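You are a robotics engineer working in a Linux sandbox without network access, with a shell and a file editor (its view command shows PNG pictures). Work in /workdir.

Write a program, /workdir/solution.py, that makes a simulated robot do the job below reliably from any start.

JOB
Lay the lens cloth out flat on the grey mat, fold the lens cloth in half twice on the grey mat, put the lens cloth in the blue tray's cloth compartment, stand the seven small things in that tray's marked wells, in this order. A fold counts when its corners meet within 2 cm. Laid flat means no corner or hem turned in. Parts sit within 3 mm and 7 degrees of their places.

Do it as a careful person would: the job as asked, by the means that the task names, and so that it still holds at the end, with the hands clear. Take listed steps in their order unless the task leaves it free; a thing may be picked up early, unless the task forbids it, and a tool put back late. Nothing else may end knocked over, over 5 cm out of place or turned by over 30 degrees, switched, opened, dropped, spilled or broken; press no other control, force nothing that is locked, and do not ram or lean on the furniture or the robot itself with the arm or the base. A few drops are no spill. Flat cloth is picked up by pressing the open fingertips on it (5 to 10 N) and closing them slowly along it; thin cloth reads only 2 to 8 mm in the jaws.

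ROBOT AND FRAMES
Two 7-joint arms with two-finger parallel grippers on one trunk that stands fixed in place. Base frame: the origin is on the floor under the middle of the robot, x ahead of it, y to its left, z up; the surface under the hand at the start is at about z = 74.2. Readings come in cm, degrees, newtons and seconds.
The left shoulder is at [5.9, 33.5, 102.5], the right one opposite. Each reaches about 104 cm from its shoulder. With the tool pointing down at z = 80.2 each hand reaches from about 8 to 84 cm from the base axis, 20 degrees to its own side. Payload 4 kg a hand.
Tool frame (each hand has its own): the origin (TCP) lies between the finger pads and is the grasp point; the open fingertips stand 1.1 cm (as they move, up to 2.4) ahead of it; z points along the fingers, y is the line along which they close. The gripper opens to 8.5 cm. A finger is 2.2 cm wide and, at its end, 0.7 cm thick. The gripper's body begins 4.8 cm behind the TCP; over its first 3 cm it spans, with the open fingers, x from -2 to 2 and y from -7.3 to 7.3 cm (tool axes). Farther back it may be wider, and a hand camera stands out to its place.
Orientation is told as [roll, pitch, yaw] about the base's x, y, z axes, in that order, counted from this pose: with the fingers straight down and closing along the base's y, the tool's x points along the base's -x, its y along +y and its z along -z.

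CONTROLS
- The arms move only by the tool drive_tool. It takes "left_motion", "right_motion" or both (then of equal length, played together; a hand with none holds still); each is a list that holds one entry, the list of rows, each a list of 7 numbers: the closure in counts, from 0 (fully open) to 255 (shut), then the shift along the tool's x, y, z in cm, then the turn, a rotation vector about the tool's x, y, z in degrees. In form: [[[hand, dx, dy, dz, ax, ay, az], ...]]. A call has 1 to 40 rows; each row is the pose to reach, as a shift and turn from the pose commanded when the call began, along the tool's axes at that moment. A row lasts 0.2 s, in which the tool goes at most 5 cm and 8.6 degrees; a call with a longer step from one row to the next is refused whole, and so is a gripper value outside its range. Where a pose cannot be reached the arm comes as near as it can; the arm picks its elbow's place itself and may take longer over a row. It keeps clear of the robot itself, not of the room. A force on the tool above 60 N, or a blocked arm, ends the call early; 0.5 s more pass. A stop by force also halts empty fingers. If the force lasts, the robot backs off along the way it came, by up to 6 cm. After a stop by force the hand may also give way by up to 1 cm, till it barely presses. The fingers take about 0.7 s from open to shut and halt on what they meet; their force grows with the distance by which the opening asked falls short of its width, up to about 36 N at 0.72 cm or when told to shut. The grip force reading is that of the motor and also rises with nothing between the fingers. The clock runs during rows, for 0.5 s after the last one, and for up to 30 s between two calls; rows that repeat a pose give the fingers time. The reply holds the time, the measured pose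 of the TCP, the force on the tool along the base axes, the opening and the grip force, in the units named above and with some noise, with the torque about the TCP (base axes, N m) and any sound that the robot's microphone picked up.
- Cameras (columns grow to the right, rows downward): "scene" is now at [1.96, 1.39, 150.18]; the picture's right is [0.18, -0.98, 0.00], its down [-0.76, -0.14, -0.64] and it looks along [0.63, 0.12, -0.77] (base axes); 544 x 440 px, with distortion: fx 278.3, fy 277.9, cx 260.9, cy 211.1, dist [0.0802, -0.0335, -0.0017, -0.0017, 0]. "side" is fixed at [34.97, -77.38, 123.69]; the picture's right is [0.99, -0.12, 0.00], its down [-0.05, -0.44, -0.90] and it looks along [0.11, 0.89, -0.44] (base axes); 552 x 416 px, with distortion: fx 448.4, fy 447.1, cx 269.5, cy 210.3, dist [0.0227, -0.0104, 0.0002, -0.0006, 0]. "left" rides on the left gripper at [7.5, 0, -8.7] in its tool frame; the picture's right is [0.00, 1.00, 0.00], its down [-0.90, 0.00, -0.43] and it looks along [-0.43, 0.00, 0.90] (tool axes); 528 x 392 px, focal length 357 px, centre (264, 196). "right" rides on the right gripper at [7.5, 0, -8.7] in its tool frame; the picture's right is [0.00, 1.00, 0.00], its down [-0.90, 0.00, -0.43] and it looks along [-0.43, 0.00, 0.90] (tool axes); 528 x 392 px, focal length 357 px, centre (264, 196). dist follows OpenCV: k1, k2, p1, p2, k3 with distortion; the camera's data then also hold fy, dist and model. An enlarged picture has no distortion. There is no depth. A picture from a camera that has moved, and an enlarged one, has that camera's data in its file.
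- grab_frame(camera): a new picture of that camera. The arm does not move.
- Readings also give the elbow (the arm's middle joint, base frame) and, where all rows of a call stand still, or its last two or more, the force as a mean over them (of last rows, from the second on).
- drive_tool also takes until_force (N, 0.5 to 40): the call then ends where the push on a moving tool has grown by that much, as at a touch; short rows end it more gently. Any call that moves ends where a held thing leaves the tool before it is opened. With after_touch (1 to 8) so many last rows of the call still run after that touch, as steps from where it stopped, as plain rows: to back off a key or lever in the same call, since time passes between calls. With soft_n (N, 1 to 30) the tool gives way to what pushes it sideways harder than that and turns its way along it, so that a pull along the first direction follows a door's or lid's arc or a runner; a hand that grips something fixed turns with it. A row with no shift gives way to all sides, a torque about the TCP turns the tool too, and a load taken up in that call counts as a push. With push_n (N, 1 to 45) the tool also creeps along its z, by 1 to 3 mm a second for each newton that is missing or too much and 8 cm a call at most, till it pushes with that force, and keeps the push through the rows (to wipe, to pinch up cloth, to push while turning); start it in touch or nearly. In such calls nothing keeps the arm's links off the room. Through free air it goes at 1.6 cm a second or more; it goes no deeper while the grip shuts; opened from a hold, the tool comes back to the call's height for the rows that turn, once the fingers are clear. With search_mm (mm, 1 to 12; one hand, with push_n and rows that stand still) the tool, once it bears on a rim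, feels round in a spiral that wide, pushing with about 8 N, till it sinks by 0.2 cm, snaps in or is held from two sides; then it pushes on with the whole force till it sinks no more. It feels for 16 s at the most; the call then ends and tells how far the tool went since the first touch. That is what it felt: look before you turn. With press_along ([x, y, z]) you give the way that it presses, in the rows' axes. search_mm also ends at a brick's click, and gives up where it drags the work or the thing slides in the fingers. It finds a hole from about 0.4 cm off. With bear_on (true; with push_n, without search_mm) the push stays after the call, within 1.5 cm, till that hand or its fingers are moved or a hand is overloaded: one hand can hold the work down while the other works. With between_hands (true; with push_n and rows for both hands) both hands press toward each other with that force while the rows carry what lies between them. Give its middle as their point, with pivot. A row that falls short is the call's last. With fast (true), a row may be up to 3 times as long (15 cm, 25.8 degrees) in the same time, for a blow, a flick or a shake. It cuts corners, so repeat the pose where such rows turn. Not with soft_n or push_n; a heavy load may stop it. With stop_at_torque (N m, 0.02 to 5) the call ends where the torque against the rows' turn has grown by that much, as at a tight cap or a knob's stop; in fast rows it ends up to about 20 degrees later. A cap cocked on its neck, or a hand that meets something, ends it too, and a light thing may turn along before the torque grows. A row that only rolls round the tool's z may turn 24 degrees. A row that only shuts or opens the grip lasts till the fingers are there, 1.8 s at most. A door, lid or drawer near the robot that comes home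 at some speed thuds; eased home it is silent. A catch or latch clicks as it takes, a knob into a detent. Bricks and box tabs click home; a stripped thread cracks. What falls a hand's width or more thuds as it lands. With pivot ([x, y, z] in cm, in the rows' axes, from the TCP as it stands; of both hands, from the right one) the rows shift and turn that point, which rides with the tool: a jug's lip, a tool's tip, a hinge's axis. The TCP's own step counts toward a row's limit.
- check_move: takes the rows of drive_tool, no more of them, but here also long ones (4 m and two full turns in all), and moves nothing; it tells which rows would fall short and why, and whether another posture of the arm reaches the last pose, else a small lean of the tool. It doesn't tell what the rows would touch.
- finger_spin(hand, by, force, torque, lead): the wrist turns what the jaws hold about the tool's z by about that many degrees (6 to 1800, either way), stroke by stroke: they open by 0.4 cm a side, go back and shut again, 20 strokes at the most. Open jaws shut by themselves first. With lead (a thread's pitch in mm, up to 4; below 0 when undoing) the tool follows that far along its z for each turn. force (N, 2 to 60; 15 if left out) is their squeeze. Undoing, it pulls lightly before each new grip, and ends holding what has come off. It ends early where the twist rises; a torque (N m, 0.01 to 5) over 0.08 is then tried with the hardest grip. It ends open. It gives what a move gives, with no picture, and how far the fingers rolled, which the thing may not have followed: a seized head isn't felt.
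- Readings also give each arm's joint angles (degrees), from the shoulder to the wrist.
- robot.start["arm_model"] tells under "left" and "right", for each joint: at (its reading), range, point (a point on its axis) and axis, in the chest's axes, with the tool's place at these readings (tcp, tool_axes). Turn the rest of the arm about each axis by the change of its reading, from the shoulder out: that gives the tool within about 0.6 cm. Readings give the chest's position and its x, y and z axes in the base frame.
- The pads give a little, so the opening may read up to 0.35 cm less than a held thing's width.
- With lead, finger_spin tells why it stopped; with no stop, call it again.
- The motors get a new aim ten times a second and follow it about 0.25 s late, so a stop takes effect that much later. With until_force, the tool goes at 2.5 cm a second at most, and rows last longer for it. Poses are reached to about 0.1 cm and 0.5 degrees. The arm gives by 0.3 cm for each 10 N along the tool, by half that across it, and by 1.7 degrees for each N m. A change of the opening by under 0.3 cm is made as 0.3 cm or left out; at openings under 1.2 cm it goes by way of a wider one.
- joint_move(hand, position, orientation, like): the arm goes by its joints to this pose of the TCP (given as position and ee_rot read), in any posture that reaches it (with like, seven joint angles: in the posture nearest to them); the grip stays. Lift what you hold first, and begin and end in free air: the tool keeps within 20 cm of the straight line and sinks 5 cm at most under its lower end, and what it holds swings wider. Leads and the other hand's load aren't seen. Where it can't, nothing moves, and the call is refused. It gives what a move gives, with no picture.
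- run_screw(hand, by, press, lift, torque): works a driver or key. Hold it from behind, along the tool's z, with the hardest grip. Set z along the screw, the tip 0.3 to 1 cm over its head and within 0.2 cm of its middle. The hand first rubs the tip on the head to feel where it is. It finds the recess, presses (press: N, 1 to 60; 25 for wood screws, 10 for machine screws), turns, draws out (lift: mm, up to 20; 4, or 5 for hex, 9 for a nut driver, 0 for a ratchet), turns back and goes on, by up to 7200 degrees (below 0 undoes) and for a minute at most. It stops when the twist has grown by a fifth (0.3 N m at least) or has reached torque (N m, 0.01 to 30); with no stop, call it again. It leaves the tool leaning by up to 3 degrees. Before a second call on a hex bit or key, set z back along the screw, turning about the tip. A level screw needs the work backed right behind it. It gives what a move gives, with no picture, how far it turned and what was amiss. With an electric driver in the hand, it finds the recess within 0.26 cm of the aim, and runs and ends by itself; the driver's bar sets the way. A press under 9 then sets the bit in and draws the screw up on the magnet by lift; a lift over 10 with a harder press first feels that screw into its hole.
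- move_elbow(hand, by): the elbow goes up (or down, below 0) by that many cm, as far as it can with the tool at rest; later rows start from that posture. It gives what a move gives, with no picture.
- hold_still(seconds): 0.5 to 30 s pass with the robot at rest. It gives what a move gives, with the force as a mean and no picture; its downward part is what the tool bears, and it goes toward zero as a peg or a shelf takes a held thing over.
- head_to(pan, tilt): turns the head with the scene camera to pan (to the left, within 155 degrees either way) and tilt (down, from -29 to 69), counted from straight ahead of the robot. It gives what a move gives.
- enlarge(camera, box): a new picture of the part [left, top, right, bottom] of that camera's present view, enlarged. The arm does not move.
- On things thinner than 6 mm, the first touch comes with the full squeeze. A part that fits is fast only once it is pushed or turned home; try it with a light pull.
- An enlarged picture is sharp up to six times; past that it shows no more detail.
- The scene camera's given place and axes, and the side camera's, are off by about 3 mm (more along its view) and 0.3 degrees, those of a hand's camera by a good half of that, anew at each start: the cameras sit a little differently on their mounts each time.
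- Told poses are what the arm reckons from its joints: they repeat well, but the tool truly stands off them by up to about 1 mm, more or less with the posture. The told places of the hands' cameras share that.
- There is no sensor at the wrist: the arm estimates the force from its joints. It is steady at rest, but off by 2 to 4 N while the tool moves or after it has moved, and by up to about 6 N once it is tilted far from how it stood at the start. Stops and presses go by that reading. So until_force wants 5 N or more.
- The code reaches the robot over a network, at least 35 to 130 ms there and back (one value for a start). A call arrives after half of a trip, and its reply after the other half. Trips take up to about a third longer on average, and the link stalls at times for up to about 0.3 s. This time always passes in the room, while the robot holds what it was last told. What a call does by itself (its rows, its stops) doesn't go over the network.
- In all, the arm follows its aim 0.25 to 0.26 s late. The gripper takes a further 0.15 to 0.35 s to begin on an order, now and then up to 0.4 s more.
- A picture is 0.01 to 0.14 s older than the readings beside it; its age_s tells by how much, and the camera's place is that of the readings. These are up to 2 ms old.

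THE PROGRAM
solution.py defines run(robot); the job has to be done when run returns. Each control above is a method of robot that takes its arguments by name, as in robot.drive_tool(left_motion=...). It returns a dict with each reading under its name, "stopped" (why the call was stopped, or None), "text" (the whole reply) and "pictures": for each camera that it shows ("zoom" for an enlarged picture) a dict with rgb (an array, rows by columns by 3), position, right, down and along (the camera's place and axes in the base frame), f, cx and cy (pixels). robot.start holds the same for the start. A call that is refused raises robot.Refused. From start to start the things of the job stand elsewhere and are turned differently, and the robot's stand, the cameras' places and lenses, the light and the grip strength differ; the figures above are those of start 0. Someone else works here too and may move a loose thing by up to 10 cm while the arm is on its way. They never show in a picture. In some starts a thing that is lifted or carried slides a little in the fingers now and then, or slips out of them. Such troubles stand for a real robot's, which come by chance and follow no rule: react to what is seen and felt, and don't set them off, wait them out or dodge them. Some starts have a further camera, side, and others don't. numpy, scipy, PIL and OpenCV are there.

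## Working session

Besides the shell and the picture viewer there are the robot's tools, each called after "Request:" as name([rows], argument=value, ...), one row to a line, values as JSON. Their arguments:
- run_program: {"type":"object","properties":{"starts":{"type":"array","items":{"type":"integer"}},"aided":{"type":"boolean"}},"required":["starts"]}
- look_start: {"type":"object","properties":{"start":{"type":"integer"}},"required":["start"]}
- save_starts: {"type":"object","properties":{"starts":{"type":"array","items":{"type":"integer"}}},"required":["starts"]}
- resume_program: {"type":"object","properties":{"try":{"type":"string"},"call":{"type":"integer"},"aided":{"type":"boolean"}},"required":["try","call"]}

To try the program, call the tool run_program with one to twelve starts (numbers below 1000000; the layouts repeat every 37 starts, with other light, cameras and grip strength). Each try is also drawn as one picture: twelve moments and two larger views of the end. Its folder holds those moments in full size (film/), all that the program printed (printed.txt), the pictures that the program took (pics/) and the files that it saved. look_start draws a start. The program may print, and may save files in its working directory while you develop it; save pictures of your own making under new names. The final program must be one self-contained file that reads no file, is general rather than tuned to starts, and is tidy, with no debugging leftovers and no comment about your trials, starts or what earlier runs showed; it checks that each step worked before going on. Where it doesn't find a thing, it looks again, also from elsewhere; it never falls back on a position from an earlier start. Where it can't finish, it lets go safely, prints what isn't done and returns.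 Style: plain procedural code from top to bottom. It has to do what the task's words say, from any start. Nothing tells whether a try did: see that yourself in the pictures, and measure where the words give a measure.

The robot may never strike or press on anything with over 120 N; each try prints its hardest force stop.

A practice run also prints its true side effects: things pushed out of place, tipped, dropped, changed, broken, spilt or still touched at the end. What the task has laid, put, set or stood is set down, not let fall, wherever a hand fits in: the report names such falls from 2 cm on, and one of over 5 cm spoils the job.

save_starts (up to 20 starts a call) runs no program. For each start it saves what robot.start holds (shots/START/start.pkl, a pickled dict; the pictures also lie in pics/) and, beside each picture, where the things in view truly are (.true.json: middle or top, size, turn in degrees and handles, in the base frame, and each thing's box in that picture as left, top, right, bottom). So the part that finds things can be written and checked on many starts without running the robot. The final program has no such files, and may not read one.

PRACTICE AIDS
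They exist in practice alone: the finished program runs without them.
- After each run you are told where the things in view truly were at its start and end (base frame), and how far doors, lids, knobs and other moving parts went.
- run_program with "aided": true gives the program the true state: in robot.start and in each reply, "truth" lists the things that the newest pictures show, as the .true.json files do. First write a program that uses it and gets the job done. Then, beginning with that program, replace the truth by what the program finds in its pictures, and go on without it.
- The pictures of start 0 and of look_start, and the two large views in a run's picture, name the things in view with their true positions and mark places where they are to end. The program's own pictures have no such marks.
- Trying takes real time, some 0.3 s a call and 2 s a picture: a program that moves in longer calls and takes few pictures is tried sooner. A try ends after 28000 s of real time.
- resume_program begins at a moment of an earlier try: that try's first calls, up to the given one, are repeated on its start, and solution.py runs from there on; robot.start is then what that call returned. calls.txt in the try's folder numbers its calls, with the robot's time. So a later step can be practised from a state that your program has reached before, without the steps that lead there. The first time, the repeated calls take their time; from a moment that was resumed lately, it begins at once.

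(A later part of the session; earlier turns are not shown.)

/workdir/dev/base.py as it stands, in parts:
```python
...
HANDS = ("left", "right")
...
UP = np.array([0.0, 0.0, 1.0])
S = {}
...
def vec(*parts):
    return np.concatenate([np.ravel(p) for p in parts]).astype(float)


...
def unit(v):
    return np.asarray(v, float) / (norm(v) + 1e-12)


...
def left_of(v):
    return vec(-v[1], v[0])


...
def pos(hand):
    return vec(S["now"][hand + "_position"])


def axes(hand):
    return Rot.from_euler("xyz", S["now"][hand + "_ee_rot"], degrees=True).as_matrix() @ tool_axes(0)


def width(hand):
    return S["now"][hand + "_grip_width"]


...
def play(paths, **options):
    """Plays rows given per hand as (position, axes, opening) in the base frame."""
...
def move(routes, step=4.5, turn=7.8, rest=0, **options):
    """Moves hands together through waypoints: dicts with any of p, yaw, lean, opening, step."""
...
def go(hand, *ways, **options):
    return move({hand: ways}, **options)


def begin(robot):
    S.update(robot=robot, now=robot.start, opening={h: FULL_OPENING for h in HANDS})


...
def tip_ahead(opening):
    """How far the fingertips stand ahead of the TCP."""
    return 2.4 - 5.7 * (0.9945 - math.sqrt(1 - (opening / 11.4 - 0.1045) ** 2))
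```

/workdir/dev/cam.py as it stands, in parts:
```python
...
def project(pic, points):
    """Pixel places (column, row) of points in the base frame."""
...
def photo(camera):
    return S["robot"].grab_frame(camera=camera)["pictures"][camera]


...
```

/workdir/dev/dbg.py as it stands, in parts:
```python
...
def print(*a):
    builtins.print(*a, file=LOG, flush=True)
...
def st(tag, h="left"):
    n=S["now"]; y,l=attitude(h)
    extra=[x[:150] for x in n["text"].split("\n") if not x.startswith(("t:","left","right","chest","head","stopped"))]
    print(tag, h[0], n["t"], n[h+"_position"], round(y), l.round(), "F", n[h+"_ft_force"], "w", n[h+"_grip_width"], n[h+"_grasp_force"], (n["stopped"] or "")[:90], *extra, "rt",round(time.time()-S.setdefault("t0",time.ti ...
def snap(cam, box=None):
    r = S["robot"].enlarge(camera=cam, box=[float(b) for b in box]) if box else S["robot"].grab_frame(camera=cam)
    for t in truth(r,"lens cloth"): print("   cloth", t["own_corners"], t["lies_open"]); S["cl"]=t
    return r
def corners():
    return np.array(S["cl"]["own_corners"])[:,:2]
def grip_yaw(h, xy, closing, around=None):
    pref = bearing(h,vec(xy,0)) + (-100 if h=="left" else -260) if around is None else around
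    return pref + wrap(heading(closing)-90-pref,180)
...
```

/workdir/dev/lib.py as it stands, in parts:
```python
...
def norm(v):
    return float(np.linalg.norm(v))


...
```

View /workdir/start0/pics/000_scene.png

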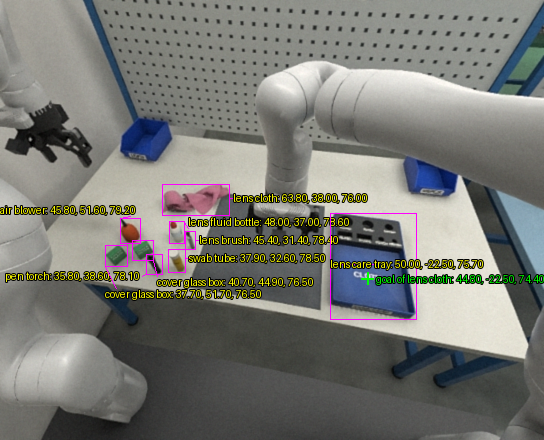

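```bash
cd /workdir; cat dev/e7.py; cat dev/e5.py; ls runs/006_start0 runs/006_start27 2>/dev/null | head -40; ls runs/003_start0 runs/003_start0/pics; cat summ.py
```

```text
def closeup(h, xy, yaw):
    go(h, dict(p=vec(pos(h)[:2],84)), dict(p=vec(xy+2.5*toward(yaw),84), yaw=yaw, lean=(0,0), opening=8.5))
    snap(h,[114,60,414,285])

def run(robot):
    begin(robot)
    S["opening"]={h:width(h) for h in HANDS}
    snap("scene"); m=vec(51.5,-5.5)
    cs=corners()
    # right far corner: sweep outward
    h="right"; c=cs[3]; d=unit(vec(-1,1)); yaw=-225
    closeup(h,c,yaw)
    a=c+8*d
    go(h, dict(p=vec(a,84),opening=2.5), dict(p=vec(a,77.3)))
    go(h, dict(p=vec(a,75)), step=0.5, until_force=5); st("touch",h)
    z=pos(h)[2]
    go(h, dict(p=vec(a,z+0.05)), dict(p=vec(c+4*d,z+0.05),step=1)); st("sweep",h); snap(h)
    go(h, dict(p=vec(c-1*d,z+0.05),step=1)); st("sweep",h); snap(h)
    closeup(h,corners()[3],yaw)
    go(h, dict(p=vec(45,-40,95)))
    # left far corner: spread
    h="left"; c=corners()[2]; d=unit(vec(-1,-1)); yaw=-135
    closeup(h,c,yaw)
    a=c+2.5*d
    for k in range(2):
        go(h, dict(p=vec(a,84),opening=0.0), dict(p=vec(a,77.6)))
        go(h, dict(p=vec(a,75)), step=0.5, until_force=5); st("touch",h)
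        z=pos(h)[2]; R=axes(h)
        play({h:[(vec(a,z-2.4+tip_ahead(g)),R,g) for g in (1.5,3,4.5,5.5,6.5)]}); st("spread",h); snap(h)
        closeup(h,c,yaw)
        a=c+1.5*d
    # sweep across the middle pleat toward the near hem
    a=vec(47,2); 
    go(h, dict(p=vec(a,84),opening=6,yaw=-180), dict(p=vec(a,77)))
    go(h, dict(p=vec(a,75)), step=0.5, until_force=5); st("touch",h)
    z=pos(h)[2]
    go(h, dict(p=vec(a+vec(-8,0),z),step=1)); st("sweep",h)
    go(h, dict(p=pos(h)+8*UP), dict(p=vec(40,35,100)))
    pic=photo("scene"); u,v=project(pic,vec(m,74)); snap("scene",[u-75,v-60,u+75,v+60])

def run(robot):
    begin(robot)
    S["opening"]={h:width(h) for h in HANDS}
    snap("scene")
    for trial,(h,k,mode,inset,op) in enumerate([("right",0,"push",2,4),("right",0,"plain",2,4),("right",0,"plain1",2,4),("left",1,"plain",2,4),("left",1,"light",2,4),("left",1,"push",2,4)]):
        cs=corners(); d=unit(cs.mean(0)-cs[k]); xy=cs[k]+inset*d
        print("== trial",trial,mode)
        if trial==3: go("right",dict(p=vec(35,-40,100)))
        go(h, dict(p=vec(xy,84), yaw=grip_yaw(h,xy,left_of(d)), lean=(0,0), opening=op), dict(p=vec(xy,77.4)))
        if mode=="light":
            go(h, dict(p=vec(xy,76.65)), step=0.5); st("at",h)
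        else:
            go(h, dict(p=vec(xy,75)), step=0.5, until_force=6); st("touch",h)
        P,R=pos(h),axes(h)
        if mode=="push": play({h:[(P,R,g) for g in np.linspace(op,0,4)[1:]]}, push_n=7)
        elif mode=="plain": play({h:[(P,R,g) for g in np.linspace(op,0,4)[1:]]})
        else: play({h:[(P,R,0)]})
        st("pinch",h); wait(0.5); st("wait",h)
        snap(h,[164,180,364,330])
        go(h, dict(p=pos(h)+0.5*UP)); st("up",h)
        go(h, dict(p=pos(h)+4*UP+vec(d,0)), step=1.5); st("up",h)
        snap(h,[164,180,364,330])
        go(h, dict(p=vec(xy,77.1)), dict(opening=op), dict(p=vec(xy,82)), step=1.5); st("rel",h)
        snap(h,[114,105,414,330])
runs/006_start27:
calls.txt
film
film.png
lay0.pkl
lay1.pkl
lay2.pkl
lay3.pkl
pics
printed.txt
solution.py
runs/003_start0:
calls.txt
film
film.png
l2.pkl
left.pkl
pics
printed.txt
r2.pkl
right.pkl
solution.py
zooml.pkl
zoomr.pkl
zs.pkl

runs/003_start0/pics:
000_left.json
000_left.png
000_right.json
000_right.png
000_scene.json
000_scene.png
000_side.json
000_side.png
002_left.json
002_left.png
003_right.json
003_right.png
004_zoom.json
004_zoom.png
005_zoom.json
005_zoom.png
007_left.json
007_left.png
008_right.json
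008_right.png
009_zoom.json
009_zoom.png
import json,pickle,glob
for s in range(37):
    d=pickle.load(open(f'shots/{s}/start.pkl','rb'))
    T={}
    for f in glob.glob(f'shots/{s}/pics/*.true.json'):
        for t in json.load(open(f))['things']:
            T[(t['name'],tuple(t.get('centre',t.get('top',[]))))]=t
    print('==',s,list(d['pictures']),d['left_position'],d['right_position'],d['chest position'],d['head pan, tilt'], d['pictures']['scene']['rgb'].shape, d['pictures']['scene']['f'], d['pictures']['left']['f'])
    for (n,c),t in sorted(T.items()):
        print('   ',n,c,t.get('size'),t.get('yaw'),t.get('lies_open',''),t.get('top_z',''), t.get('own_corners',''))
```

```bash
cd /workdir; cat > dev/e8.py <<'EOF'
def pinch1(h, xy, yaw, opening):
    go(h, dict(p=vec(xy,75)), step=0.5, until_force=6); st("touch",h)
    P,R=pos(h),axes(h)
    play({h:[(P,R,0)]}, push_n=8); st("pinch",h)

def spread(h, shift, upto, press):
    go(h, dict(p=vec(pos(h)[:2],75)), step=0.5, until_force=5); st("touch",h)
    P,R=pos(h),axes(h)
    gs=np.linspace(0,upto,7)[1:]
    play({h:[(P+vec(shift*g/2,-press+tip_ahead(g)-2.4),R,g) for g in list(gs)+[upto]*2]}); st("spread",h)

def look(c):
    move({"left":[dict(p=pos("left")+8*UP),dict(p=vec(40,35,100),lean=(0,0))],"right":[dict(p=pos("right")+8*UP),dict(p=vec(40,-42,100),lean=(0,0))]})
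    pic=photo("scene")
    u,v=project(pic,vec(c,74))
    snap("scene",[u-75,v-60,u+75,v+60])

def run(robot):
    begin(robot)
    S["opening"]={h:width(h) for h in HANDS}
    snap("scene"); m=vec(51.5,-5.5)
    for way,kind,ops in ((-1,"a",(4.0,3.0)),(1,"b",(3.5,2.5)),(-1,"c",(3.5,2.5)),(1,"a",(3.0,2.2)),(-1,"b",(3.0,2.0))):
        print("=====",way,kind,ops)
        cs=corners(); o=np.argsort(-way*cs[:,0]); pair=sorted(o[:2],key=lambda k:-cs[k][1])
        spots={}; shift={}
        for h,k,op in zip(HANDS,pair,ops):
            others=[cs[(k+1)%4]-cs[k],cs[(k-1)%4]-cs[k]]
            d=unit(unit(others[0])+unit(others[1]))
            if kind=="a": xy,cl=cs[k]+(op/2+0.3)*d,left_of(d); shift[h]=vec(0,0)
            if kind=="b": xy,cl=cs[k]+(op/2+0.9)*d,d; shift[h]=-d
            if kind=="c": xy,cl=cs[k]+vec(-way*1.0,-SD[h]*(op/2+0.5)),vec(0,1); shift[h]=vec(0,SD[h])
            spots[h]=(xy,grip_yaw(h,xy,cl),op)
        move({h:[dict(p=vec(xy,86), yaw=yaw, lean=(0,0), opening=op), dict(p=vec(xy,77.3))] for h,(xy,yaw,op) in spots.items()})
        for h in HANDS: pinch1(h,*spots[h])
        move({h:[dict(p=pos(h)+2*UP,step=1.5), dict(p=vec(m+vec(-way*14,SD[h]*11.5),108),step=3)] for h in HANDS}); st("hang"); st("hang","right")
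        move({h:[dict(p=pos(h)+vec(0,SD[h]*3,0),step=0.4)] for h in HANDS},until_force=5); st("stretch");st("stretch","right")
        half=(pos("left")[1]-pos("right")[1])/2-0.3; print("half",half)
        P=lambda h,x,z: vec(m+vec(way*x,SD[h]*half),z)
        move({h:[dict(p=P(h,-19,106),step=2)] for h in HANDS},rest=3); snap("side",[130,20,460,268])
        move({h:[dict(p=P(h,x,z),step=2) for x,z in ((-11,101),(-2,94),(7,85),(11,78.5),(13.2,77.4))] for h in HANDS}); snap("side",[130,20,460,268])
        for h,op in zip(HANDS,ops): spread(h,shift[h],op+1.5,0.12)
        look(m)
EOF
cat dev/base.py dev/cam.py dev/dbg.py dev/e8.py > solution.py
```

```text
(no output)
```

Request:
resume_program(try="006_start27", call=23, aided=true)

```text
start 27: the program crashed; ended at 103 s after 6 calls; force stops 0; side effects: lens cloth is still touched; picture: runs/010_start27/film.png
truly, at the start (base frame, cm): lens cloth middle [64.8, 20.8, 76.1], its own corners [[60.7, 30.7, 74.1], [64.8, 21.4, 74.0], [73.8, 11.3, 74.1], [58.7, 16.5, 74.1]], 22% lying open; grey mat top [51.5, -5.5, 74.2], turned -90.0 degrees; blue tray's cloth compartment top [44.8, -37.5, 74.4], turned -90.0 degrees; air blower middle [56.9, 44.4, 79.2], turned 161.0 degrees; lens fluid bottle middle [38.1, 30.9, 78.6], turned 35.0 degrees; swab tube middle [45.8, 18.6, 78.5], turned 61.0 degrees; pen torch middle [37.7, 21.9, 78.1], turned -108.0 degrees; lens brush middle [41.4, 17.1, 78.4], turned -83.0 degrees; cover glass box middle [42.4, 24.3, 76.5], turned -92.0 degrees; cover glass box middle [40.8, 45.9, 76.5], turned 142.0 degrees; lens care tray middle [50.0, -37.5, 75.7], turned -90.0 degrees
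truly, at the end (base frame, cm): lens cloth middle [54.1, -6.4, 74.7], its own corners [[40.6, -21.2, 75.1], [42.6, 7.0, 74.3], [66.4, 8.2, 74.3], [65.0, -18.5, 74.3]], 73% lying open; grey mat top [51.5, -5.5, 74.2], turned -90.0 degrees; blue tray's cloth compartment top [44.8, -37.5, 74.4], turned -90.0 degrees; air blower middle [56.9, 44.4, 79.2], turned 161.0 degrees; lens fluid bottle middle [38.1, 30.9, 78.6], turned 35.0 degrees; swab tube middle [45.8, 18.6, 78.5], turned 61.0 degrees; pen torch middle [37.7, 21.9, 78.1], turned -108.0 degrees; lens brush middle [41.4, 17.1, 78.4], turned -83.0 degrees; cover glass box middle [42.4, 24.3, 76.5], turned -92.0 degrees; cover glass box middle [40.8, 45.9, 76.5], turned 142.0 degrees; lens care tray middle [50.0, -37.5, 75.7], turned -90.0 degrees
Traceback (most recent call last):
  File "solution.py", line 301, in run
    move({h:[dict(p=pos(h)+2*UP,step=1.5), dict(p=vec(m+vec(-way*14,SD[h]*11.5),108),step=3)] for h in HANDS}); st("hang"); st("hang","right")
                                                                    ^^
NameError: name 'SD' is not defined. Did you mean: 'S'?
```

```bash
cd /workdir; echo 'SD={"left":1,"right":-1}' >> dev/dbg.py
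cat > dev/chk.py <<'EOF'
import sys,ast,builtins,symtable
src=open('/workdir/solution.py').read()
top=symtable.symtable(src,'s','exec')
defined={s.get_name() for s in top.get_symbols() if s.is_assigned() or s.is_imported() or s.is_namespace()}|set(dir(builtins))
used=set()
def walk(t):
    for s in t.get_symbols():
        if s.is_referenced() and (s.is_global() or t is top):
            used.add(s.get_name())
            if s.get_name() not in defined: print('UNDEFINED',s.get_name(),'in',t.get_name())
    for c in t.get_children(): walk(c)
walk(top)
if len(sys.argv)>1: print('unused',sorted(defined-used-set(dir(builtins))))
print('lines',src.count('\n'))
EOF
cat dev/base.py dev/cam.py dev/dbg.py dev/e8.py > solution.py; python3 dev/chk.py
```

```text
lines 309
```

Request:
resume_program(try="006_start27", call=23, aided=true)

```text
start 27: the program ran to its end; ended at 306 s after 93 calls; force stops 0; side effects: none; picture: runs/011_start27/film.png
truly, at the start (base frame, cm): lens cloth middle [64.8, 20.8, 76.1], its own corners [[60.7, 30.7, 74.1], [64.8, 21.4, 74.0], [73.8, 11.3, 74.1], [58.7, 16.5, 74.1]], 22% lying open; grey mat top [51.5, -5.5, 74.2], turned -90.0 degrees; blue tray's cloth compartment top [44.8, -37.5, 74.4], turned -90.0 degrees; air blower middle [56.9, 44.4, 79.2], turned 161.0 degrees; lens fluid bottle middle [38.1, 30.9, 78.6], turned 35.0 degrees; swab tube middle [45.8, 18.6, 78.5], turned 61.0 degrees; pen torch middle [37.7, 21.9, 78.1], turned -108.0 degrees; lens brush middle [41.4, 17.1, 78.4], turned -83.0 degrees; cover glass box middle [42.4, 24.3, 76.5], turned -92.0 degrees; cover glass box middle [40.8, 45.9, 76.5], turned 142.0 degrees; lens care tray middle [50.0, -37.5, 75.7], turned -90.0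 degrees
truly, at the end (base frame, cm): lens cloth middle [47.9, 6.8, 75.0], its own corners [[52.8, 12.7, 74.4], [30.2, 1.0, 74.1], [44.0, 8.4, 74.3], [65.7, 8.9, 74.9]], 43% lying open; grey mat top [51.5, -5.5, 74.2], turned -90.0 degrees; blue tray's cloth compartment top [44.8, -37.5, 74.4], turned -90.0 degrees; air blower middle [56.9, 44.4, 79.2], turned 161.0 degrees; lens fluid bottle middle [38.1, 30.9, 78.6], turned 35.0 degrees; swab tube middle [45.8, 18.6, 78.5], turned 61.0 degrees; pen torch middle [37.7, 21.9, 78.1], turned -108.0 degrees; lens brush middle [41.4, 17.1, 78.4], turned -83.0 degrees; cover glass box middle [42.4, 24.3, 76.5], turned -92.0 degrees; cover glass box middle [40.8, 45.9, 76.5], turned 142.0 degrees; lens care tray middle [50.0, -37.5, 75.7], turned -90.0 degrees
```

```bash
cd /workdir; cut -c1-150 $(ls -d runs/* | tail -1)/log.txt | sed 's/ rt .*//' | grep -v "^hang\|^touch"; python3 dev/sheet.py last 'pics/*zoom.png' 3 440
```

```text
   cloth [[40.5, -21.3, 74.3], [42.3, 6.9, 74.3], [66.4, 8.2, 74.3], [65.0, -18.5, 74.3]] 0.77
===== -1 a (4.0, 3.0)
pinch l 95.7 [44.05, 5.21, 76.69] -225 [0. 0.] F [-0.8, -1.3, 7.9] w 0.32 3.8 
pinch r 102.5 [41.93, -19.93, 76.72] -314 [-0. -0.] F [-0.8, -0.6, 6.4] w 0.24 2.7 
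stretch l 108.0 [65.48, 7.46, 108.01] -225 [ 7. -3.] F [-1.3, -3.1, 1.9] w 0.16 27.1 stopped in row 7 (right hand): the force on the tool changed by a
stretch r 108.0 [65.41, -18.45, 107.51] -313 [1. 0.] F [-0.4, 3.7, 0.9] w 0.2 26.6 stopped in row 7 (right hand): the force on the tool changed by as 
half 12.655
   cloth [[69.5, -19.5, 104.2], [71.0, 8.2, 101.8], [69.4, 8.8, 79.2], [72.2, -17.8, 79.0]] 0.11
   cloth [[37.3, -19.4, 75.7], [40.5, 8.3, 74.9], [64.9, 10.7, 74.6], [65.9, -18.3, 74.3]] 0.84
spread l 120.4 [38.21, 7.08, 76.42] -225 [12. -5.] F [0.5, -0.4, 4.4] w 5.64 0.6 
spread r 125.4 [38.32, -18.16, 76.51] -314 [7. 2.] F [-1.5, -0.1, 5.2] w 4.56 0.2 
   cloth [[36.9, -19.1, 74.6], [40.9, 8.3, 74.3], [64.9, 10.7, 74.7], [66.0, -18.3, 74.3]] 0.86
===== 1 b (3.5, 2.5)
pinch l 138.2 [63.31, 8.59, 76.66] -41 [ 0. -0.] F [-0.6, -0.2, 6.8] w 0.0 22.2 
pinch r 145.0 [64.58, -16.77, 76.74] -313 [ 0. -0.] F [1.4, 0.7, 7.7] w 0.4 4.8 
stretch l 151.0 [37.49, 8.98, 107.97] -41 [ 0. -0.] F [-0.6, 0.4, 0.2] w 0.0 21.4 
stretch r 151.0 [37.54, -20.13, 107.63] -313 [ 0. -0.] F [-0.1, 2.1, -0.1] w 0.2 27.3 
half 14.254999999999999
   cloth [[35.9, -25.7, 79.5], [39.3, -7.3, 74.4], [36.2, -13.8, 79.2], [33.2, -19.8, 102.3]] 0.17
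   cloth [[40.7, -23.4, 74.3], [41.8, -8.3, 74.2], [46.3, -15.5, 74.3], [64.8, -19.8, 74.2]] 0.42
spread l 161.7 [66.29, 10.63, 76.24] -41 [ 0. -1.] F [-0.8, -2.7, 3.3] w 5.0 0.1 
spread r 165.0 [66.11, -21.04, 76.61] -313 [-0. -0.] F [-2.6, 2.2, 3.6] w 4.08 1.0 
   cloth [[40.8, -23.4, 74.3], [42.0, -8.2, 74.2], [46.4, -15.5, 74.3], [65.3, -20.6, 74.2]] 0.42
===== -1 c (3.5, 2.5)
pinch l 177.5 [43.29, -10.09, 77.01] -181 [ 0. -2.] F [-0.4, -1.8, 9.2] w 0.16 27.0 
pinch r 184.1 [41.93, -22.39, 76.73] -181 [0. 1.] F [-1.8, 4.0, 8.4] w 0.0 0.3 
stretch l 187.6 [45.37, -5.55, 81.64] -181 [ 0. -2.] F [0.5, -0.2, -1.8] w 0.16 27.0 
stretch r 187.6 [44.02, -24.93, 81.16] -181 [0. 1.] F [-0.6, 0.2, 1.2] w 0.0 0.1 
half 9.389999999999999
   cloth [[70.3, 2.7, 85.2], [68.8, 8.8, 95.0], [71.3, 2.8, 83.5], [76.1, 5.9, 80.6]] 0.15
   cloth [[53.3, 3.7, 74.3], [42.9, 8.5, 74.3], [56.8, 2.3, 74.9], [62.2, 8.5, 74.9]] 0.28
spread l 201.3 [38.48, 6.39, 76.83] -181 [13. -8.] F [0.7, -3.1, 3.4] w 5.0 0.1 
spread r 204.7 [38.31, -16.96, 76.49] -181 [8. 4.] F [-0.5, 2.1, 3.8] w 4.08 0.1 
   cloth [[53.1, 3.7, 74.3], [42.8, 10.9, 74.3], [56.8, 2.5, 74.9], [62.1, 8.5, 74.9]] 0.29
===== 1 a (3.0, 2.2)
pinch l 223.6 [60.47, 7.95, 76.69] -145 [0. 0.] F [-3.7, 4.5, 8.0] w 0.52 5.2 
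pinch r 226.4 [55.18, 0.14, 86.71] -254 [0. 0.] F [-1.2, 1.5, 1.3] w 0.0 21.9 
stretch l 232.3 [37.53, 8.89, 107.65] -146 [0. 0.] F [-0.6, -1.7, -1.1] w 0.2 26.9 
stretch r 232.3 [37.54, -19.96, 107.91] -254 [0. 0.] F [-0.5, 1.6, -0.1] w 0.0 21.9 
half 14.125
   cloth [[29.8, 9.6, 83.8], [31.1, 0.0, 74.1], [34.9, 8.8, 77.7], [33.5, 9.2, 104.7]] 0.15
   cloth [[52.8, 12.7, 74.3], [30.7, 2.0, 74.1], [43.3, 8.6, 74.3], [65.7, 9.3, 76.1]] 0.44
spread l 243.9 [64.62, 8.62, 76.44] -146 [0. 0.] F [-0.5, -0.9, 1.1] w 4.56 0.0 
spread r 248.3 [64.71, -19.55, 76.51] -254 [0. 0.] F [0.6, 0.7, 4.2] w 3.69 0.2 
   cloth [[52.8, 12.7, 74.4], [30.7, 2.1, 74.1], [43.5, 8.6, 74.3], [66.1, 8.9, 75.4]] 0.45
===== -1 b (3.0, 2.0)
pinch l 261.3 [44.18, 6.31, 76.73] -166 [-0.  0.] F [-1.1, 2.4, 9.2] w 0.12 1.7 
pinch r 267.9 [32.56, 3.07, 76.73] -244 [0. 0.] F [-0.2, 0.8, 9.0] w 0.08 0.1 
stretch l 271.2 [45.21, 9.26, 80.05] -166 [-0.  0.] F [-0.5, -0.1, -1.2] w 0.04 0.0 
stretch r 271.2 [34.01, -0.96, 79.7] -244 [-0. -0.] F [-0.6, 1.9, 1.5] w 0.0 21.7 
half 4.81
   cloth [[52.8, 12.7, 74.4], [30.2, 1.0, 74.1], [44.0, 8.4, 74.3], [66.1, 9.1, 75.4]] 0.44
   cloth [[52.8, 12.7, 74.4], [30.2, 1.0, 74.1], [44.0, 8.4, 74.3], [66.1, 9.1, 75.4]] 0.44
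spread l 290.0 [61.64, 4.31, 76.31] -166 [0. 0.] F [0.7, -3.5, 2.3] w 4.56 0.1 
spread r 302.8 [58.86, -9.16, 76.51] -244 [-0.  0.] F [0.4, 2.4, 4.8] w 3.44 0.1 
   cloth [[52.8, 12.7, 74.4], [30.2, 1.0, 74.1], [44.0, 8.4, 74.3], [65.7, 8.9, 74.9]] 0.43
/workdir/runs/011_start27 15
```

View /tmp/a.png

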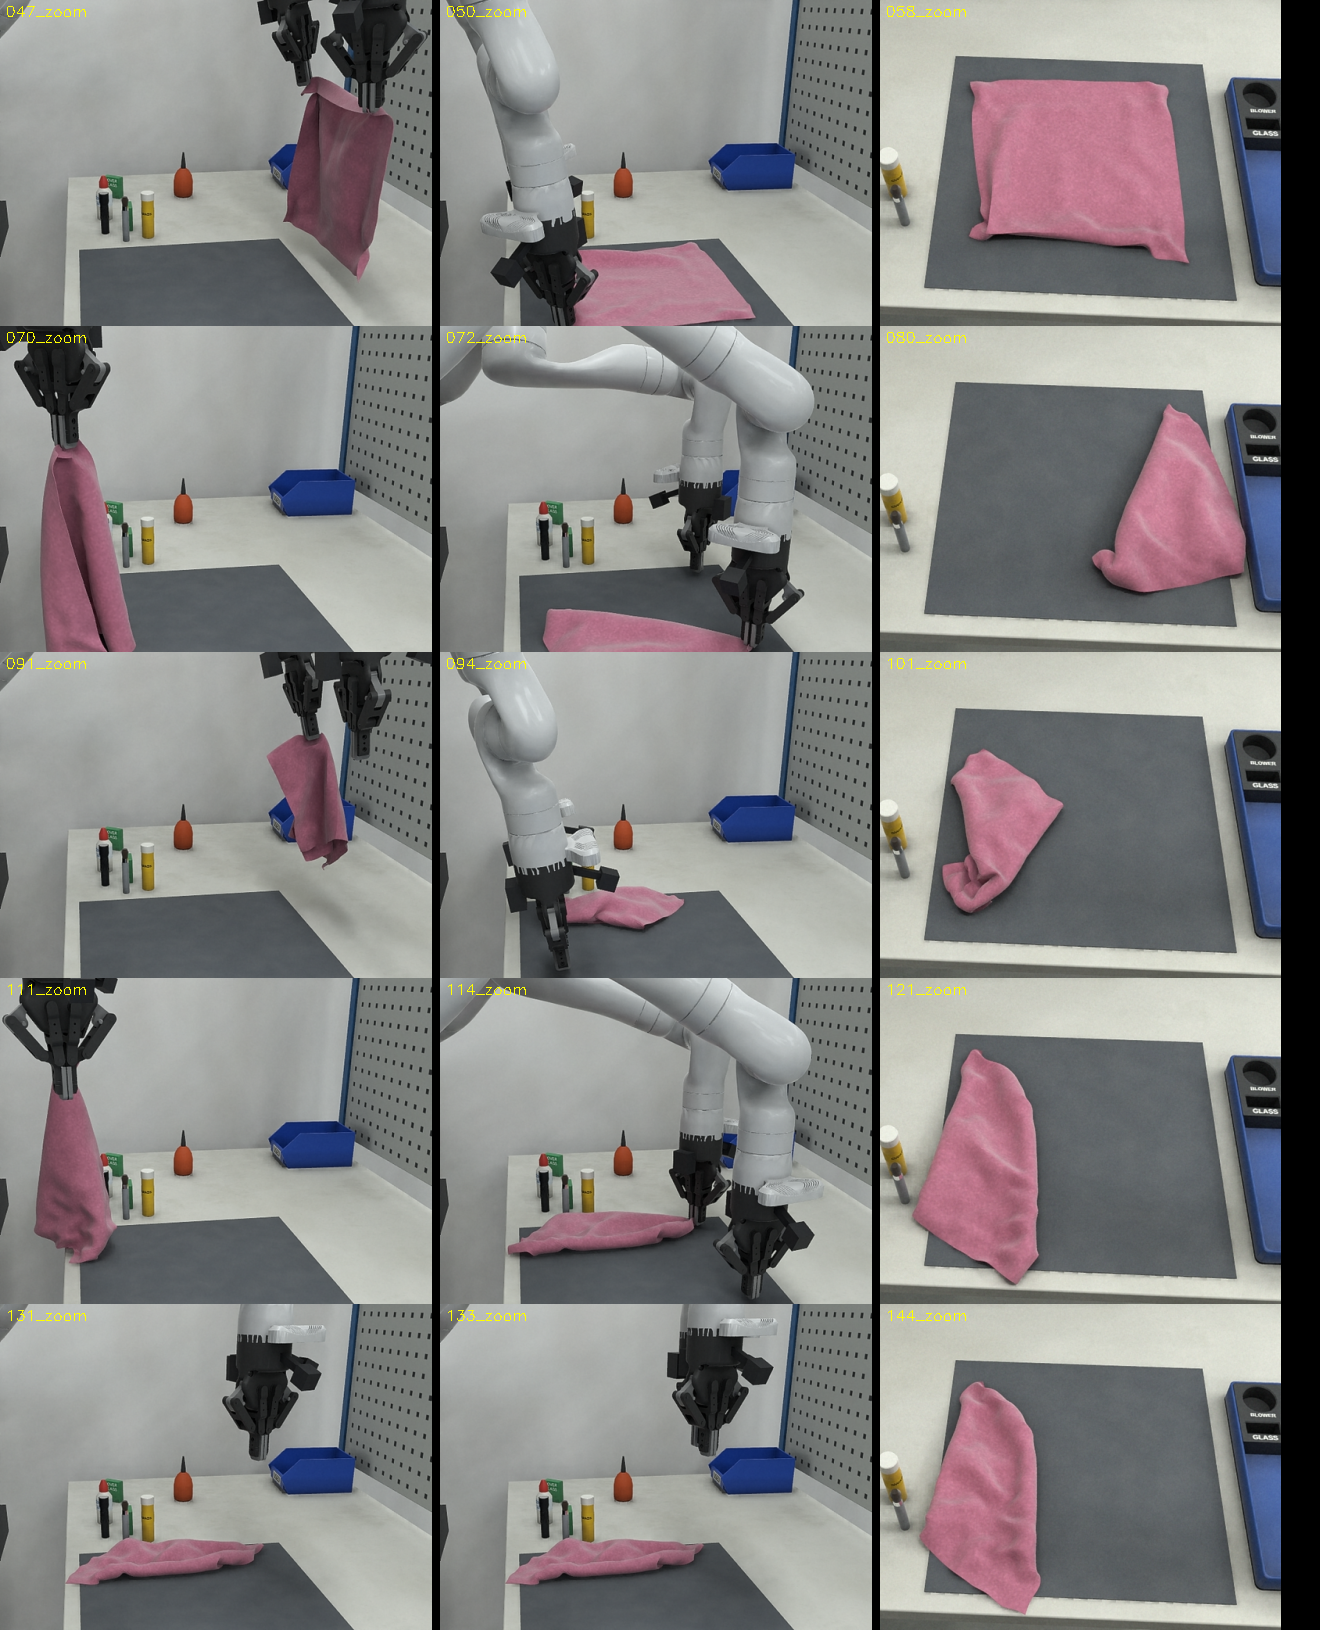

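```bash
cd /workdir; sed -n 40,50p runs/011_start27/calls.txt | cut -c1-120; cat > dev/e9.py <<'EOF'
def look(c):
    move({"left":[dict(p=pos("left")+8*UP),dict(p=vec(40,35,100),lean=(0,0))],"right":[dict(p=pos("right")+8*UP),dict(p=vec(40,-42,100),lean=(0,0))]})
    pic=photo("scene")
    u,v=project(pic,vec(c,74))
    snap("scene",[u-75,v-60,u+75,v+60])

def press(spots, depth=0.1):
    move({h:[dict(p=vec(xy,88), yaw=yaw, lean=(0,0), opening=0), dict(p=vec(xy,77.6))] for h,(xy,yaw) in spots.items()})
    for h,(xy,yaw) in spots.items():
        go(h, dict(p=vec(xy,75)), step=0.5, until_force=5); st("touch",h)

def drag(shifts, depth=0.1):
    move({h:[dict(p=pos(h)-depth*UP),dict(p=pos(h)+vec(d,-depth),step=1)] for h,d in shifts.items()})
    for h in shifts: st("drag",h)

def run(robot):
    begin(robot)
    S["opening"]={h:width(h) for h in HANDS}
    snap("scene"); m=vec(51.5,-5.5)
    def named():
        cs=corners(); c=cs.mean(0)
        return {(int(np.sign(p[0]-c[0])),int(np.sign(p[1]-c[1]))):p for p in cs}
    def spot(k,ins=2.0): return named()[k]-ins*vec(k)
    press({"left":(spot((1,1)),-90),"right":(spot((1,-1)),-270)})
    drag({"left":vec(6,0.3),"right":vec(6,-0.3)}); look(m)
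    # right edge to the right, left hand far, right hand near
    press({"left":(spot((1,-1)),-180),"right":(spot((-1,-1)),-270)})
    drag({"left":vec(0.3,-3),"right":vec(-0.3,-3)}); look(m)
    press({"left":(spot((-1,1)),-90),"right":(spot((-1,-1)),-270)})
    drag({"left":vec(-6,1),"right":vec(-6,-0.3)}); look(m)
    press({"left":(spot((-1,1)),-90),"right":(spot((1,1)),-180)})
    drag({"left":vec(-0.3,3),"right":vec(0.3,3)}); look(m)
EOF
cat dev/base.py dev/cam.py dev/dbg.py dev/e9.py > solution.py; python3 dev/chk.py
```

```text
40 128.1 s drive_tool
41 128.2 s grab_frame
42 128.2 s enlarge
43 134.2 s drive_tool
44 135.5 s drive_tool
45 138.2 s drive_tool
46 139.4 s drive_tool
47 145.0 s drive_tool
48 148.9 s drive_tool
49 151.0 s drive_tool
50 152.8 s drive_tool
lines 299
```

Request:
resume_program(try="011_start27", call=40, aided=true)

```text
start 27: the program ran to its end; ended at 181 s after 29 calls; force stops 0; side effects: none; picture: runs/012_start27/film.png
truly, at the start (base frame, cm): lens cloth middle [64.8, 20.8, 76.1], its own corners [[60.7, 30.7, 74.1], [64.8, 21.4, 74.0], [73.8, 11.3, 74.1], [58.7, 16.5, 74.1]], 22% lying open; grey mat top [51.5, -5.5, 74.2], turned -90.0 degrees; blue tray's cloth compartment top [44.8, -37.5, 74.4], turned -90.0 degrees; air blower middle [56.9, 44.4, 79.2], turned 161.0 degrees; lens fluid bottle middle [38.1, 30.9, 78.6], turned 35.0 degrees; swab tube middle [45.8, 18.6, 78.5], turned 61.0 degrees; pen torch middle [37.7, 21.9, 78.1], turned -108.0 degrees; lens brush middle [41.4, 17.1, 78.4], turned -83.0 degrees; cover glass box middle [42.4, 24.3, 76.5], turned -92.0 degrees; cover glass box middle [40.8, 45.9, 76.5], turned 142.0 degrees; lens care tray middle [50.0, -37.5,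 75.7], turned -90.0 degrees
truly, at the end (base frame, cm): lens cloth middle [53.0, -4.4, 74.3], its own corners [[38.3, -19.7, 74.6], [37.9, 10.1, 74.3], [67.7, 10.7, 74.3], [67.6, -18.8, 74.3]], 100% lying open; grey mat top [51.5, -5.5, 74.2], turned -90.0 degrees; blue tray's cloth compartment top [44.8, -37.5, 74.4], turned -90.0 degrees; air blower middle [56.9, 44.4, 79.2], turned 161.0 degrees; lens fluid bottle middle [38.1, 30.9, 78.6], turned 35.0 degrees; swab tube middle [45.8, 18.6, 78.5], turned 61.0 degrees; pen torch middle [37.7, 21.9, 78.1], turned -108.0 degrees; lens brush middle [41.4, 17.1, 78.4], turned -83.0 degrees; cover glass box middle [42.4, 24.3, 76.5], turned -92.0 degrees; cover glass box middle [40.8, 45.9, 76.5], turned 142.0 degrees; lens care tray middle [50.0, -37.5, 75.7], turned -90.0 degrees
```

```bash
cd /workdir; cut -c1-190 $(ls -d runs/* | tail -1)/log.txt | sed 's/ rt .*//' | grep -v "^hang\|^touch"; python3 dev/sheet.py last 'pics/*zoom.png' 2 500 -4:
```

```text
   cloth [[36.9, -19.1, 74.6], [40.9, 8.3, 74.3], [64.9, 10.7, 74.7], [66.0, -18.3, 74.3]] 0.86
drag l 138.0 [68.94, 8.93, 76.65] -90 [0. 0.] F [-1.9, -1.3, 2.8] w 0.0 21.6 
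drag r 138.0 [69.92, -16.62, 76.73] -270 [-0. -0.] F [-2.7, 0.4, 4.9] w 0.0 21.7 
   cloth [[42.0, -20.3, 74.8], [41.1, 9.0, 74.3], [70.7, 10.7, 74.4], [71.4, -18.8, 74.1]] 1.0
drag l 151.2 [69.69, -19.81, 76.81] -180 [ 18. -14.] F [-1.1, 2.5, 2.4] w 0.0 21.5 
drag r 151.2 [43.78, -21.23, 76.71] -270 [0. 0.] F [1.1, 3.2, 3.0] w 0.0 21.3 
   cloth [[41.9, -21.6, 74.7], [42.7, 7.8, 74.3], [72.3, 7.7, 74.3], [71.5, -21.8, 74.1]] 1.0
drag l 163.9 [38.82, 6.67, 76.71] -90 [ 0. -0.] F [2.3, -2.0, 2.1] w 0.0 22.1 
drag r 163.9 [37.94, -19.92, 76.72] -270 [0. 0.] F [1.8, 1.4, 3.7] w 0.0 21.3 
   cloth [[37.8, -21.5, 74.6], [37.8, 8.3, 74.3], [67.6, 8.4, 74.7], [67.3, -21.0, 74.3]] 1.0
drag l 176.1 [39.49, 9.34, 76.7] -90 [-0.  0.] F [-0.2, -2.9, 2.0] w 0.0 21.6 
drag r 176.1 [65.77, 9.37, 76.8] -180 [4. 3.] F [-2.1, -2.2, 5.4] w 0.0 21.3 
   cloth [[38.3, -19.7, 74.6], [37.9, 10.1, 74.3], [67.7, 10.7, 74.3], [67.6, -18.8, 74.3]] 1.0
/workdir/runs/012_start27 4
```

View /tmp/a.png

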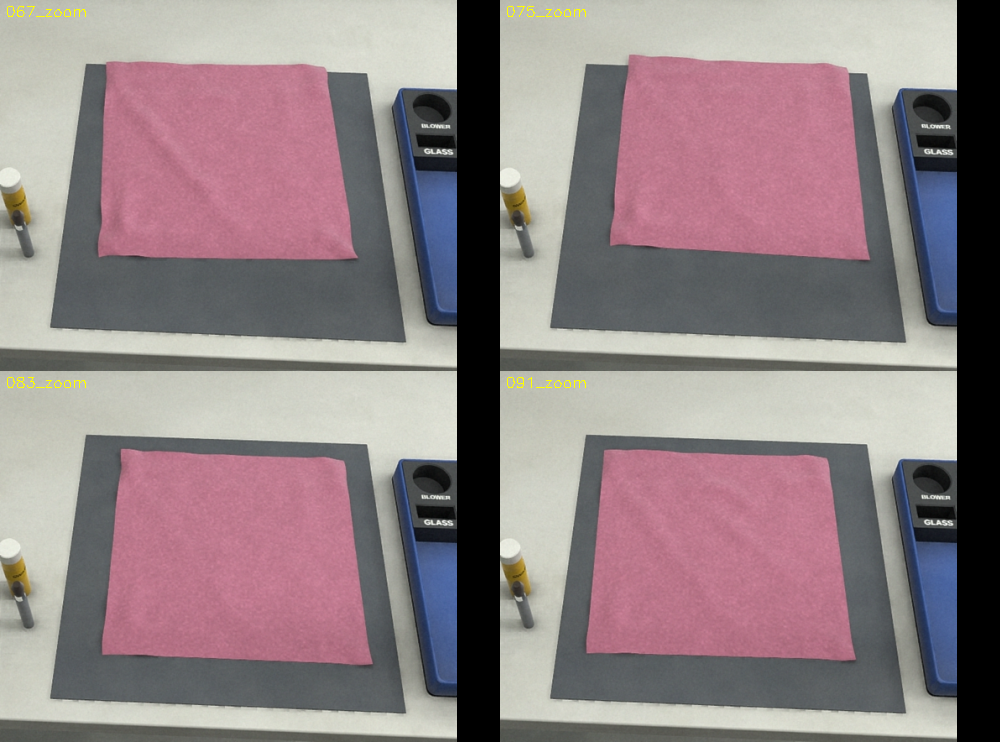

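```bash
cd /workdir; tail -3 runs/012_start27/calls.txt; cat > dev/truths.py <<'EOF'
import json,pickle,glob,numpy as np
def things(s):
    T={}
    for f in glob.glob(f'/workdir/shots/{s}/pics/*.true.json'):
        for t in json.load(open(f))['things']:
            T[(t['name'],tuple(t.get('centre',t.get('top',[]))))]=t
    return list(T.values())
def one(s,name): return [t for t in things(s) if t['name']==name][0]
def start(s): return pickle.load(open(f'/workdir/shots/{s}/start.pkl','rb'))
EOF
python3 - <<'EOF'
import sys; sys.path.insert(0,'/workdir/dev')
from truths import *
L=np.array([6,33]);R=np.array([6,-33])
for s in range(37):
    m=np.array(one(s,'grey mat')['top'][:2]); d=start(s); c=one(s,'lens cloth')['centre']
    f=lambda sh,dx,dy: round(np.linalg.norm(m+[dx,dy]-sh))
    print(s,m,'heap',np.round(np.array(c[:2])-m),'L: nl,fl,nr,fr',f(L,-13,13),f(L,13,13),f(L,-13,-13),f(L,13,-13),'R:',f(R,-13,13),f(R,13,13),f(R,-13,-13),f(R,13,-13),'hands',np.round(d['left_position']).astype(int),np.round(d['right_position']).astype(int))
EOF
```

```text
67 180.6 s drive_tool
68 180.7 s grab_frame
69 180.7 s enlarge
0 [51.5  9.5] heap [12. 28.] L: nl,fl,nr,fr 34 59 49 69 R: 64 81 44 66 hands [ 48  58 103] [ 38   3 100]
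1 [51.5 -0.5] heap [10. 31.] L: nl,fl,nr,fr 38 62 57 75 R: 56 74 38 62 hands [ 50  48 107] [ 46  -6 101]
2 [51.5  4.5] heap [ 8. 32.] L: nl,fl,nr,fr 36 61 53 72 R: 60 77 41 63 hands [ 50  44 108] [ 38  -2 109]
3 [51.5 -5.5] heap [16. 34.] L: nl,fl,nr,fr 41 64 61 78 R: 52 71 36 60 hands [ 50  32 107] [ 45  -9 109]
4 [46.5 -5.5] heap [12. 36.] L: nl,fl,nr,fr 38 59 58 74 R: 49 67 31 55 hands [ 44  31 109] [ 53 -11 100]
5 [ 46.7 -61.5] heap [27. 12.] L: nl,fl,nr,fr 86 98 111 120 R: 32 56 50 68 hands [40 42 99] [ 41 -48 108]
6 [ 61.5 -15.5] heap [10. 31.] L: nl,fl,nr,fr 55 77 75 92 R: 52 75 43 69 hands [ 52  27 105] [ 49 -24  99]
7 [ 56.5 -10.5] heap [ 9. 34.] L: nl,fl,nr,fr 48 70 68 85 R: 52 73 39 64 hands [54 25 99] [ 53 -12 101]
8 [51.5  9.5] heap [12. 28.] L: nl,fl,nr,fr 34 59 49 69 R: 64 81 44 66 hands [ 47  58 109] [ 38   1 104]
9 [ 61.5 -15.5] heap [ 7. 34.] L: nl,fl,nr,fr 55 77 75 92 R: 52 75 43 69 hands [ 49  24 100] [ 44 -15 109]
10 [56.5 -5.5] heap [12. 33.] L: nl,fl,nr,fr 45 68 64 82 R: 55 75 40 65 hands [ 45  31 109] [ 45 -11 104]
11 [ 46.5 -10.5] heap [12. 30.] L: nl,fl,nr,fr 41 62 63 78 R: 45 64 29 54 hands [ 53  34 102] [ 51 -19 102]
12 [51.5 -5.5] heap [ 8. 31.] L: nl,fl,nr,fr 41 64 61 78 R: 52 71 36 60 hands [ 55  40 100] [ 53 -10 101]
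13 [ 51.5 -25.5] heap [ 3. 28.] L: nl,fl,nr,fr 56 74 79 92 R: 38 62 33 59 hands [ 52  16 101] [ 45 -30 109]
14 [ 46.5 -10.5] heap [12. 35.] L: nl,fl,nr,fr 41 62 63 78 R: 45 64 29 54 hands [ 49  23 104] [ 44 -13 105]
15 [51.5  4.5] heap [12. 31.] L: nl,fl,nr,fr 36 61 53 72 R: 60 77 41 63 hands [ 44  47 109] [ 38   0 102]
16 [41.5  4.5] heap [10. 31.] L: nl,fl,nr,fr 27 51 47 64 R: 55 70 33 54 hands [ 51  55 100] [ 38  -2 104]
17 [41.5  4.5] heap [11. 28.] L: nl,fl,nr,fr 27 51 47 64 R: 55 70 33 54 hands [ 52  54 103] [ 38   2 105]
18 [ 41.5 -10.5] heap [ 9. 34.] L: nl,fl,nr,fr 38 57 61 74 R: 42 60 24 49 hands [56 38 99] [ 53 -12 101]
19 [41.5  4.5] heap [10. 32.] L: nl,fl,nr,fr 27 51 47 64 R: 55 70 33 54 hands [ 36  53 100] [37  6 99]
20 [56.5 -5.5] heap [12. 35.] L: nl,fl,nr,fr 45 68 64 82 R: 55 75 40 65 hands [ 45  30 108] [ 53 -12 100]
21 [46.5  9.5] heap [11. 31.] L: nl,fl,nr,fr 29 55 46 65 R: 62 77 40 61 hands [ 46  53 108] [38  1 99]
22 [ 41.5 -10.5] heap [11. 36.] L: nl,fl,nr,fr 38 57 61 74 R: 42 60 24 49 hands [ 50  30 104] [ 44 -15 108]
23 [46.5  4.5] heap [13. 31.] L: nl,fl,nr,fr 32 56 50 68 R: 58 74 37 59 hands [ 51  55 102] [ 38  -1 100]
24 [56.5 -5.5] heap [10. 37.] L: nl,fl,nr,fr 45 68 64 82 R: 55 75 40 65 hands [ 44  32 105] [ 45  -7 104]
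25 [ 56.5 -10.5] heap [ 4. 26.] L: nl,fl,nr,fr 48 70 68 85 R: 52 73 39 64 hands [ 49  23 103] [ 45  -9 107]
26 [41.5 -5.5] heap [11. 26.] L: nl,fl,nr,fr 34 55 56 71 R: 46 63 27 51 hands [ 54  46 100] [ 38  -2 103]
27 [51.5 -5.5] heap [13. 26.] L: nl,fl,nr,fr 41 64 61 78 R: 52 71 36 60 hands [ 49  39 108] [ 45  -7 103]
28 [46.5  4.5] heap [12. 35.] L: nl,fl,nr,fr 32 56 50 68 R: 58 74 37 59 hands [ 49  58 106] [ 37   4 107]
29 [51.5 -5.5] heap [10. 26.] L: nl,fl,nr,fr 41 64 61 78 R: 52 71 36 60 hands [ 50  38 106] [ 37  -4 105]
30 [41.5 -0.5] heap [10. 36.] L: nl,fl,nr,fr 30 53 52 67 R: 51 67 30 52 hands [ 44  44 109] [ 38  -1 104]
31 [41.5 -5.5] heap [ 7. 35.] L: nl,fl,nr,fr 34 55 56 71 R: 46 63 27 51 hands [50 38 99] [ 45  -8 107]
32 [51.5 -0.5] heap [13. 23.] L: nl,fl,nr,fr 38 62 57 75 R: 56 74 38 62 hands [ 43  33 106] [ 46  -5 101]
33 [46.5 -5.5] heap [10. 37.] L: nl,fl,nr,fr 38 59 58 74 R: 49 67 31 55 hands [ 46  30 103] [ 45  -9 109]
34 [51.5 -0.5] heap [ 7. 28.] L: nl,fl,nr,fr 38 62 57 75 R: 56 74 38 62 hands [ 47  46 109] [ 53 -10  99]
35 [ 41.5 -10.5] heap [10. 26.] L: nl,fl,nr,fr 38 57 61 74 R: 42 60 24 49 hands [ 52  39 104] [ 53 -10 101]
36 [ 56.5 -10.5] heap [ 9. 36.] L: nl,fl,nr,fr 48 70 68 85 R: 52 73 39 64 hands [ 45  30 107] [ 43 -17 108]
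```

```bash
cd /workdir; cat > dev/ecommon.py <<'EOF'
def look(c):
    move({"left":[dict(p=pos("left")+8*UP),dict(p=vec(40,35,100),lean=(0,0))],"right":[dict(p=pos("right")+8*UP),dict(p=vec(40,-42,100),lean=(0,0))]})
    pic=photo("scene")
    u,v=project(pic,vec(c,74))
    snap("scene",[u-75,v-60,u+75,v+60])
def touch(h):
    go(h, dict(p=pos(h)-3*UP), step=0.5, until_force=5); st("touch",h)
def pinch1(h):
    touch(h)
    play({h:[(pos(h),axes(h),0)]}, push_n=8); st("pinch",h)
def named():
    cs=corners(); c=cs.mean(0)
    return {(int(np.sign(p[0]-c[0])),int(np.sign(p[1]-c[1]))):p for p in cs}
def tip(h): snap(h,[164,180,364,330])
EOF
cat > dev/e10.py <<'EOF'
def run(robot):
    begin(robot)
    S["opening"]={h:width(h) for h in HANDS}
    snap("scene"); m=vec(51.5,-5.5)
    N=named(); kinds={"left":("a",3.0),"right":("d",3.0)}
    spots={}; ends={}
    for h in HANDS:
        k,op=kinds[h]; c=N[(1,SD[h])]; d=unit(vec(-1,-SD[h]))
        if k=="a": off,cl=(op/2+0.3)*d,left_of(d)
        if k=="d": off,cl=vec(-(op/2+0.5),-SD[h]*1.0),vec(1,0)
        if k=="c": off,cl=vec(-1.0,-SD[h]*(op/2+0.5)),vec(0,1)
        spots[h]=(c+off,grip_yaw(h,c,cl),op); ends[h]=N[(-1,SD[h])]+off*[-0.5,1]
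    move({h:[dict(p=vec(xy,86), yaw=yaw, lean=(0,0), opening=op), dict(p=vec(xy,77.3))] for h,(xy,yaw,op) in spots.items()})
    for h in HANDS: pinch1(h)
    def P(h,t,z): return vec(spots[h][0]+t*(ends[h]-spots[h][0]),76.7+z)
    move({h:[dict(p=P(h,t,z),step=1.5) for t,z in ((0.04,2.5),(0.3,9.5),(0.5,12))] for h in HANDS}); st("apex"); st("apex","right"); snap("side",[170,120,420,308])
    move({h:[dict(p=P(h,t,z),step=1.5) for t,z in ((0.7,9),(0.95,3),(1,1))] for h in HANDS}); snap("side",[170,120,420,308])
    for h in HANDS: tip(h)
    for h in HANDS: touch(h)
    move({h:[dict(opening=4.5)] for h in HANDS},rest=4)
    move({h:[dict(p=pos(h)+4*UP,step=1.5)] for h in HANDS})
    for h in HANDS: tip(h)
    look(m)
EOF
cat dev/base.py dev/cam.py dev/dbg.py dev/ecommon.py dev/e10.py > solution.py; python3 dev/chk.py
cat > dev/log.sh <<'EOF'
cut -c1-${1:-170} $(ls -d /workdir/runs/* | tail -1)/log.txt | sed 's/ rt .*//' | grep -v "^hang\|^touch"
EOF
```

```text
lines 304
```

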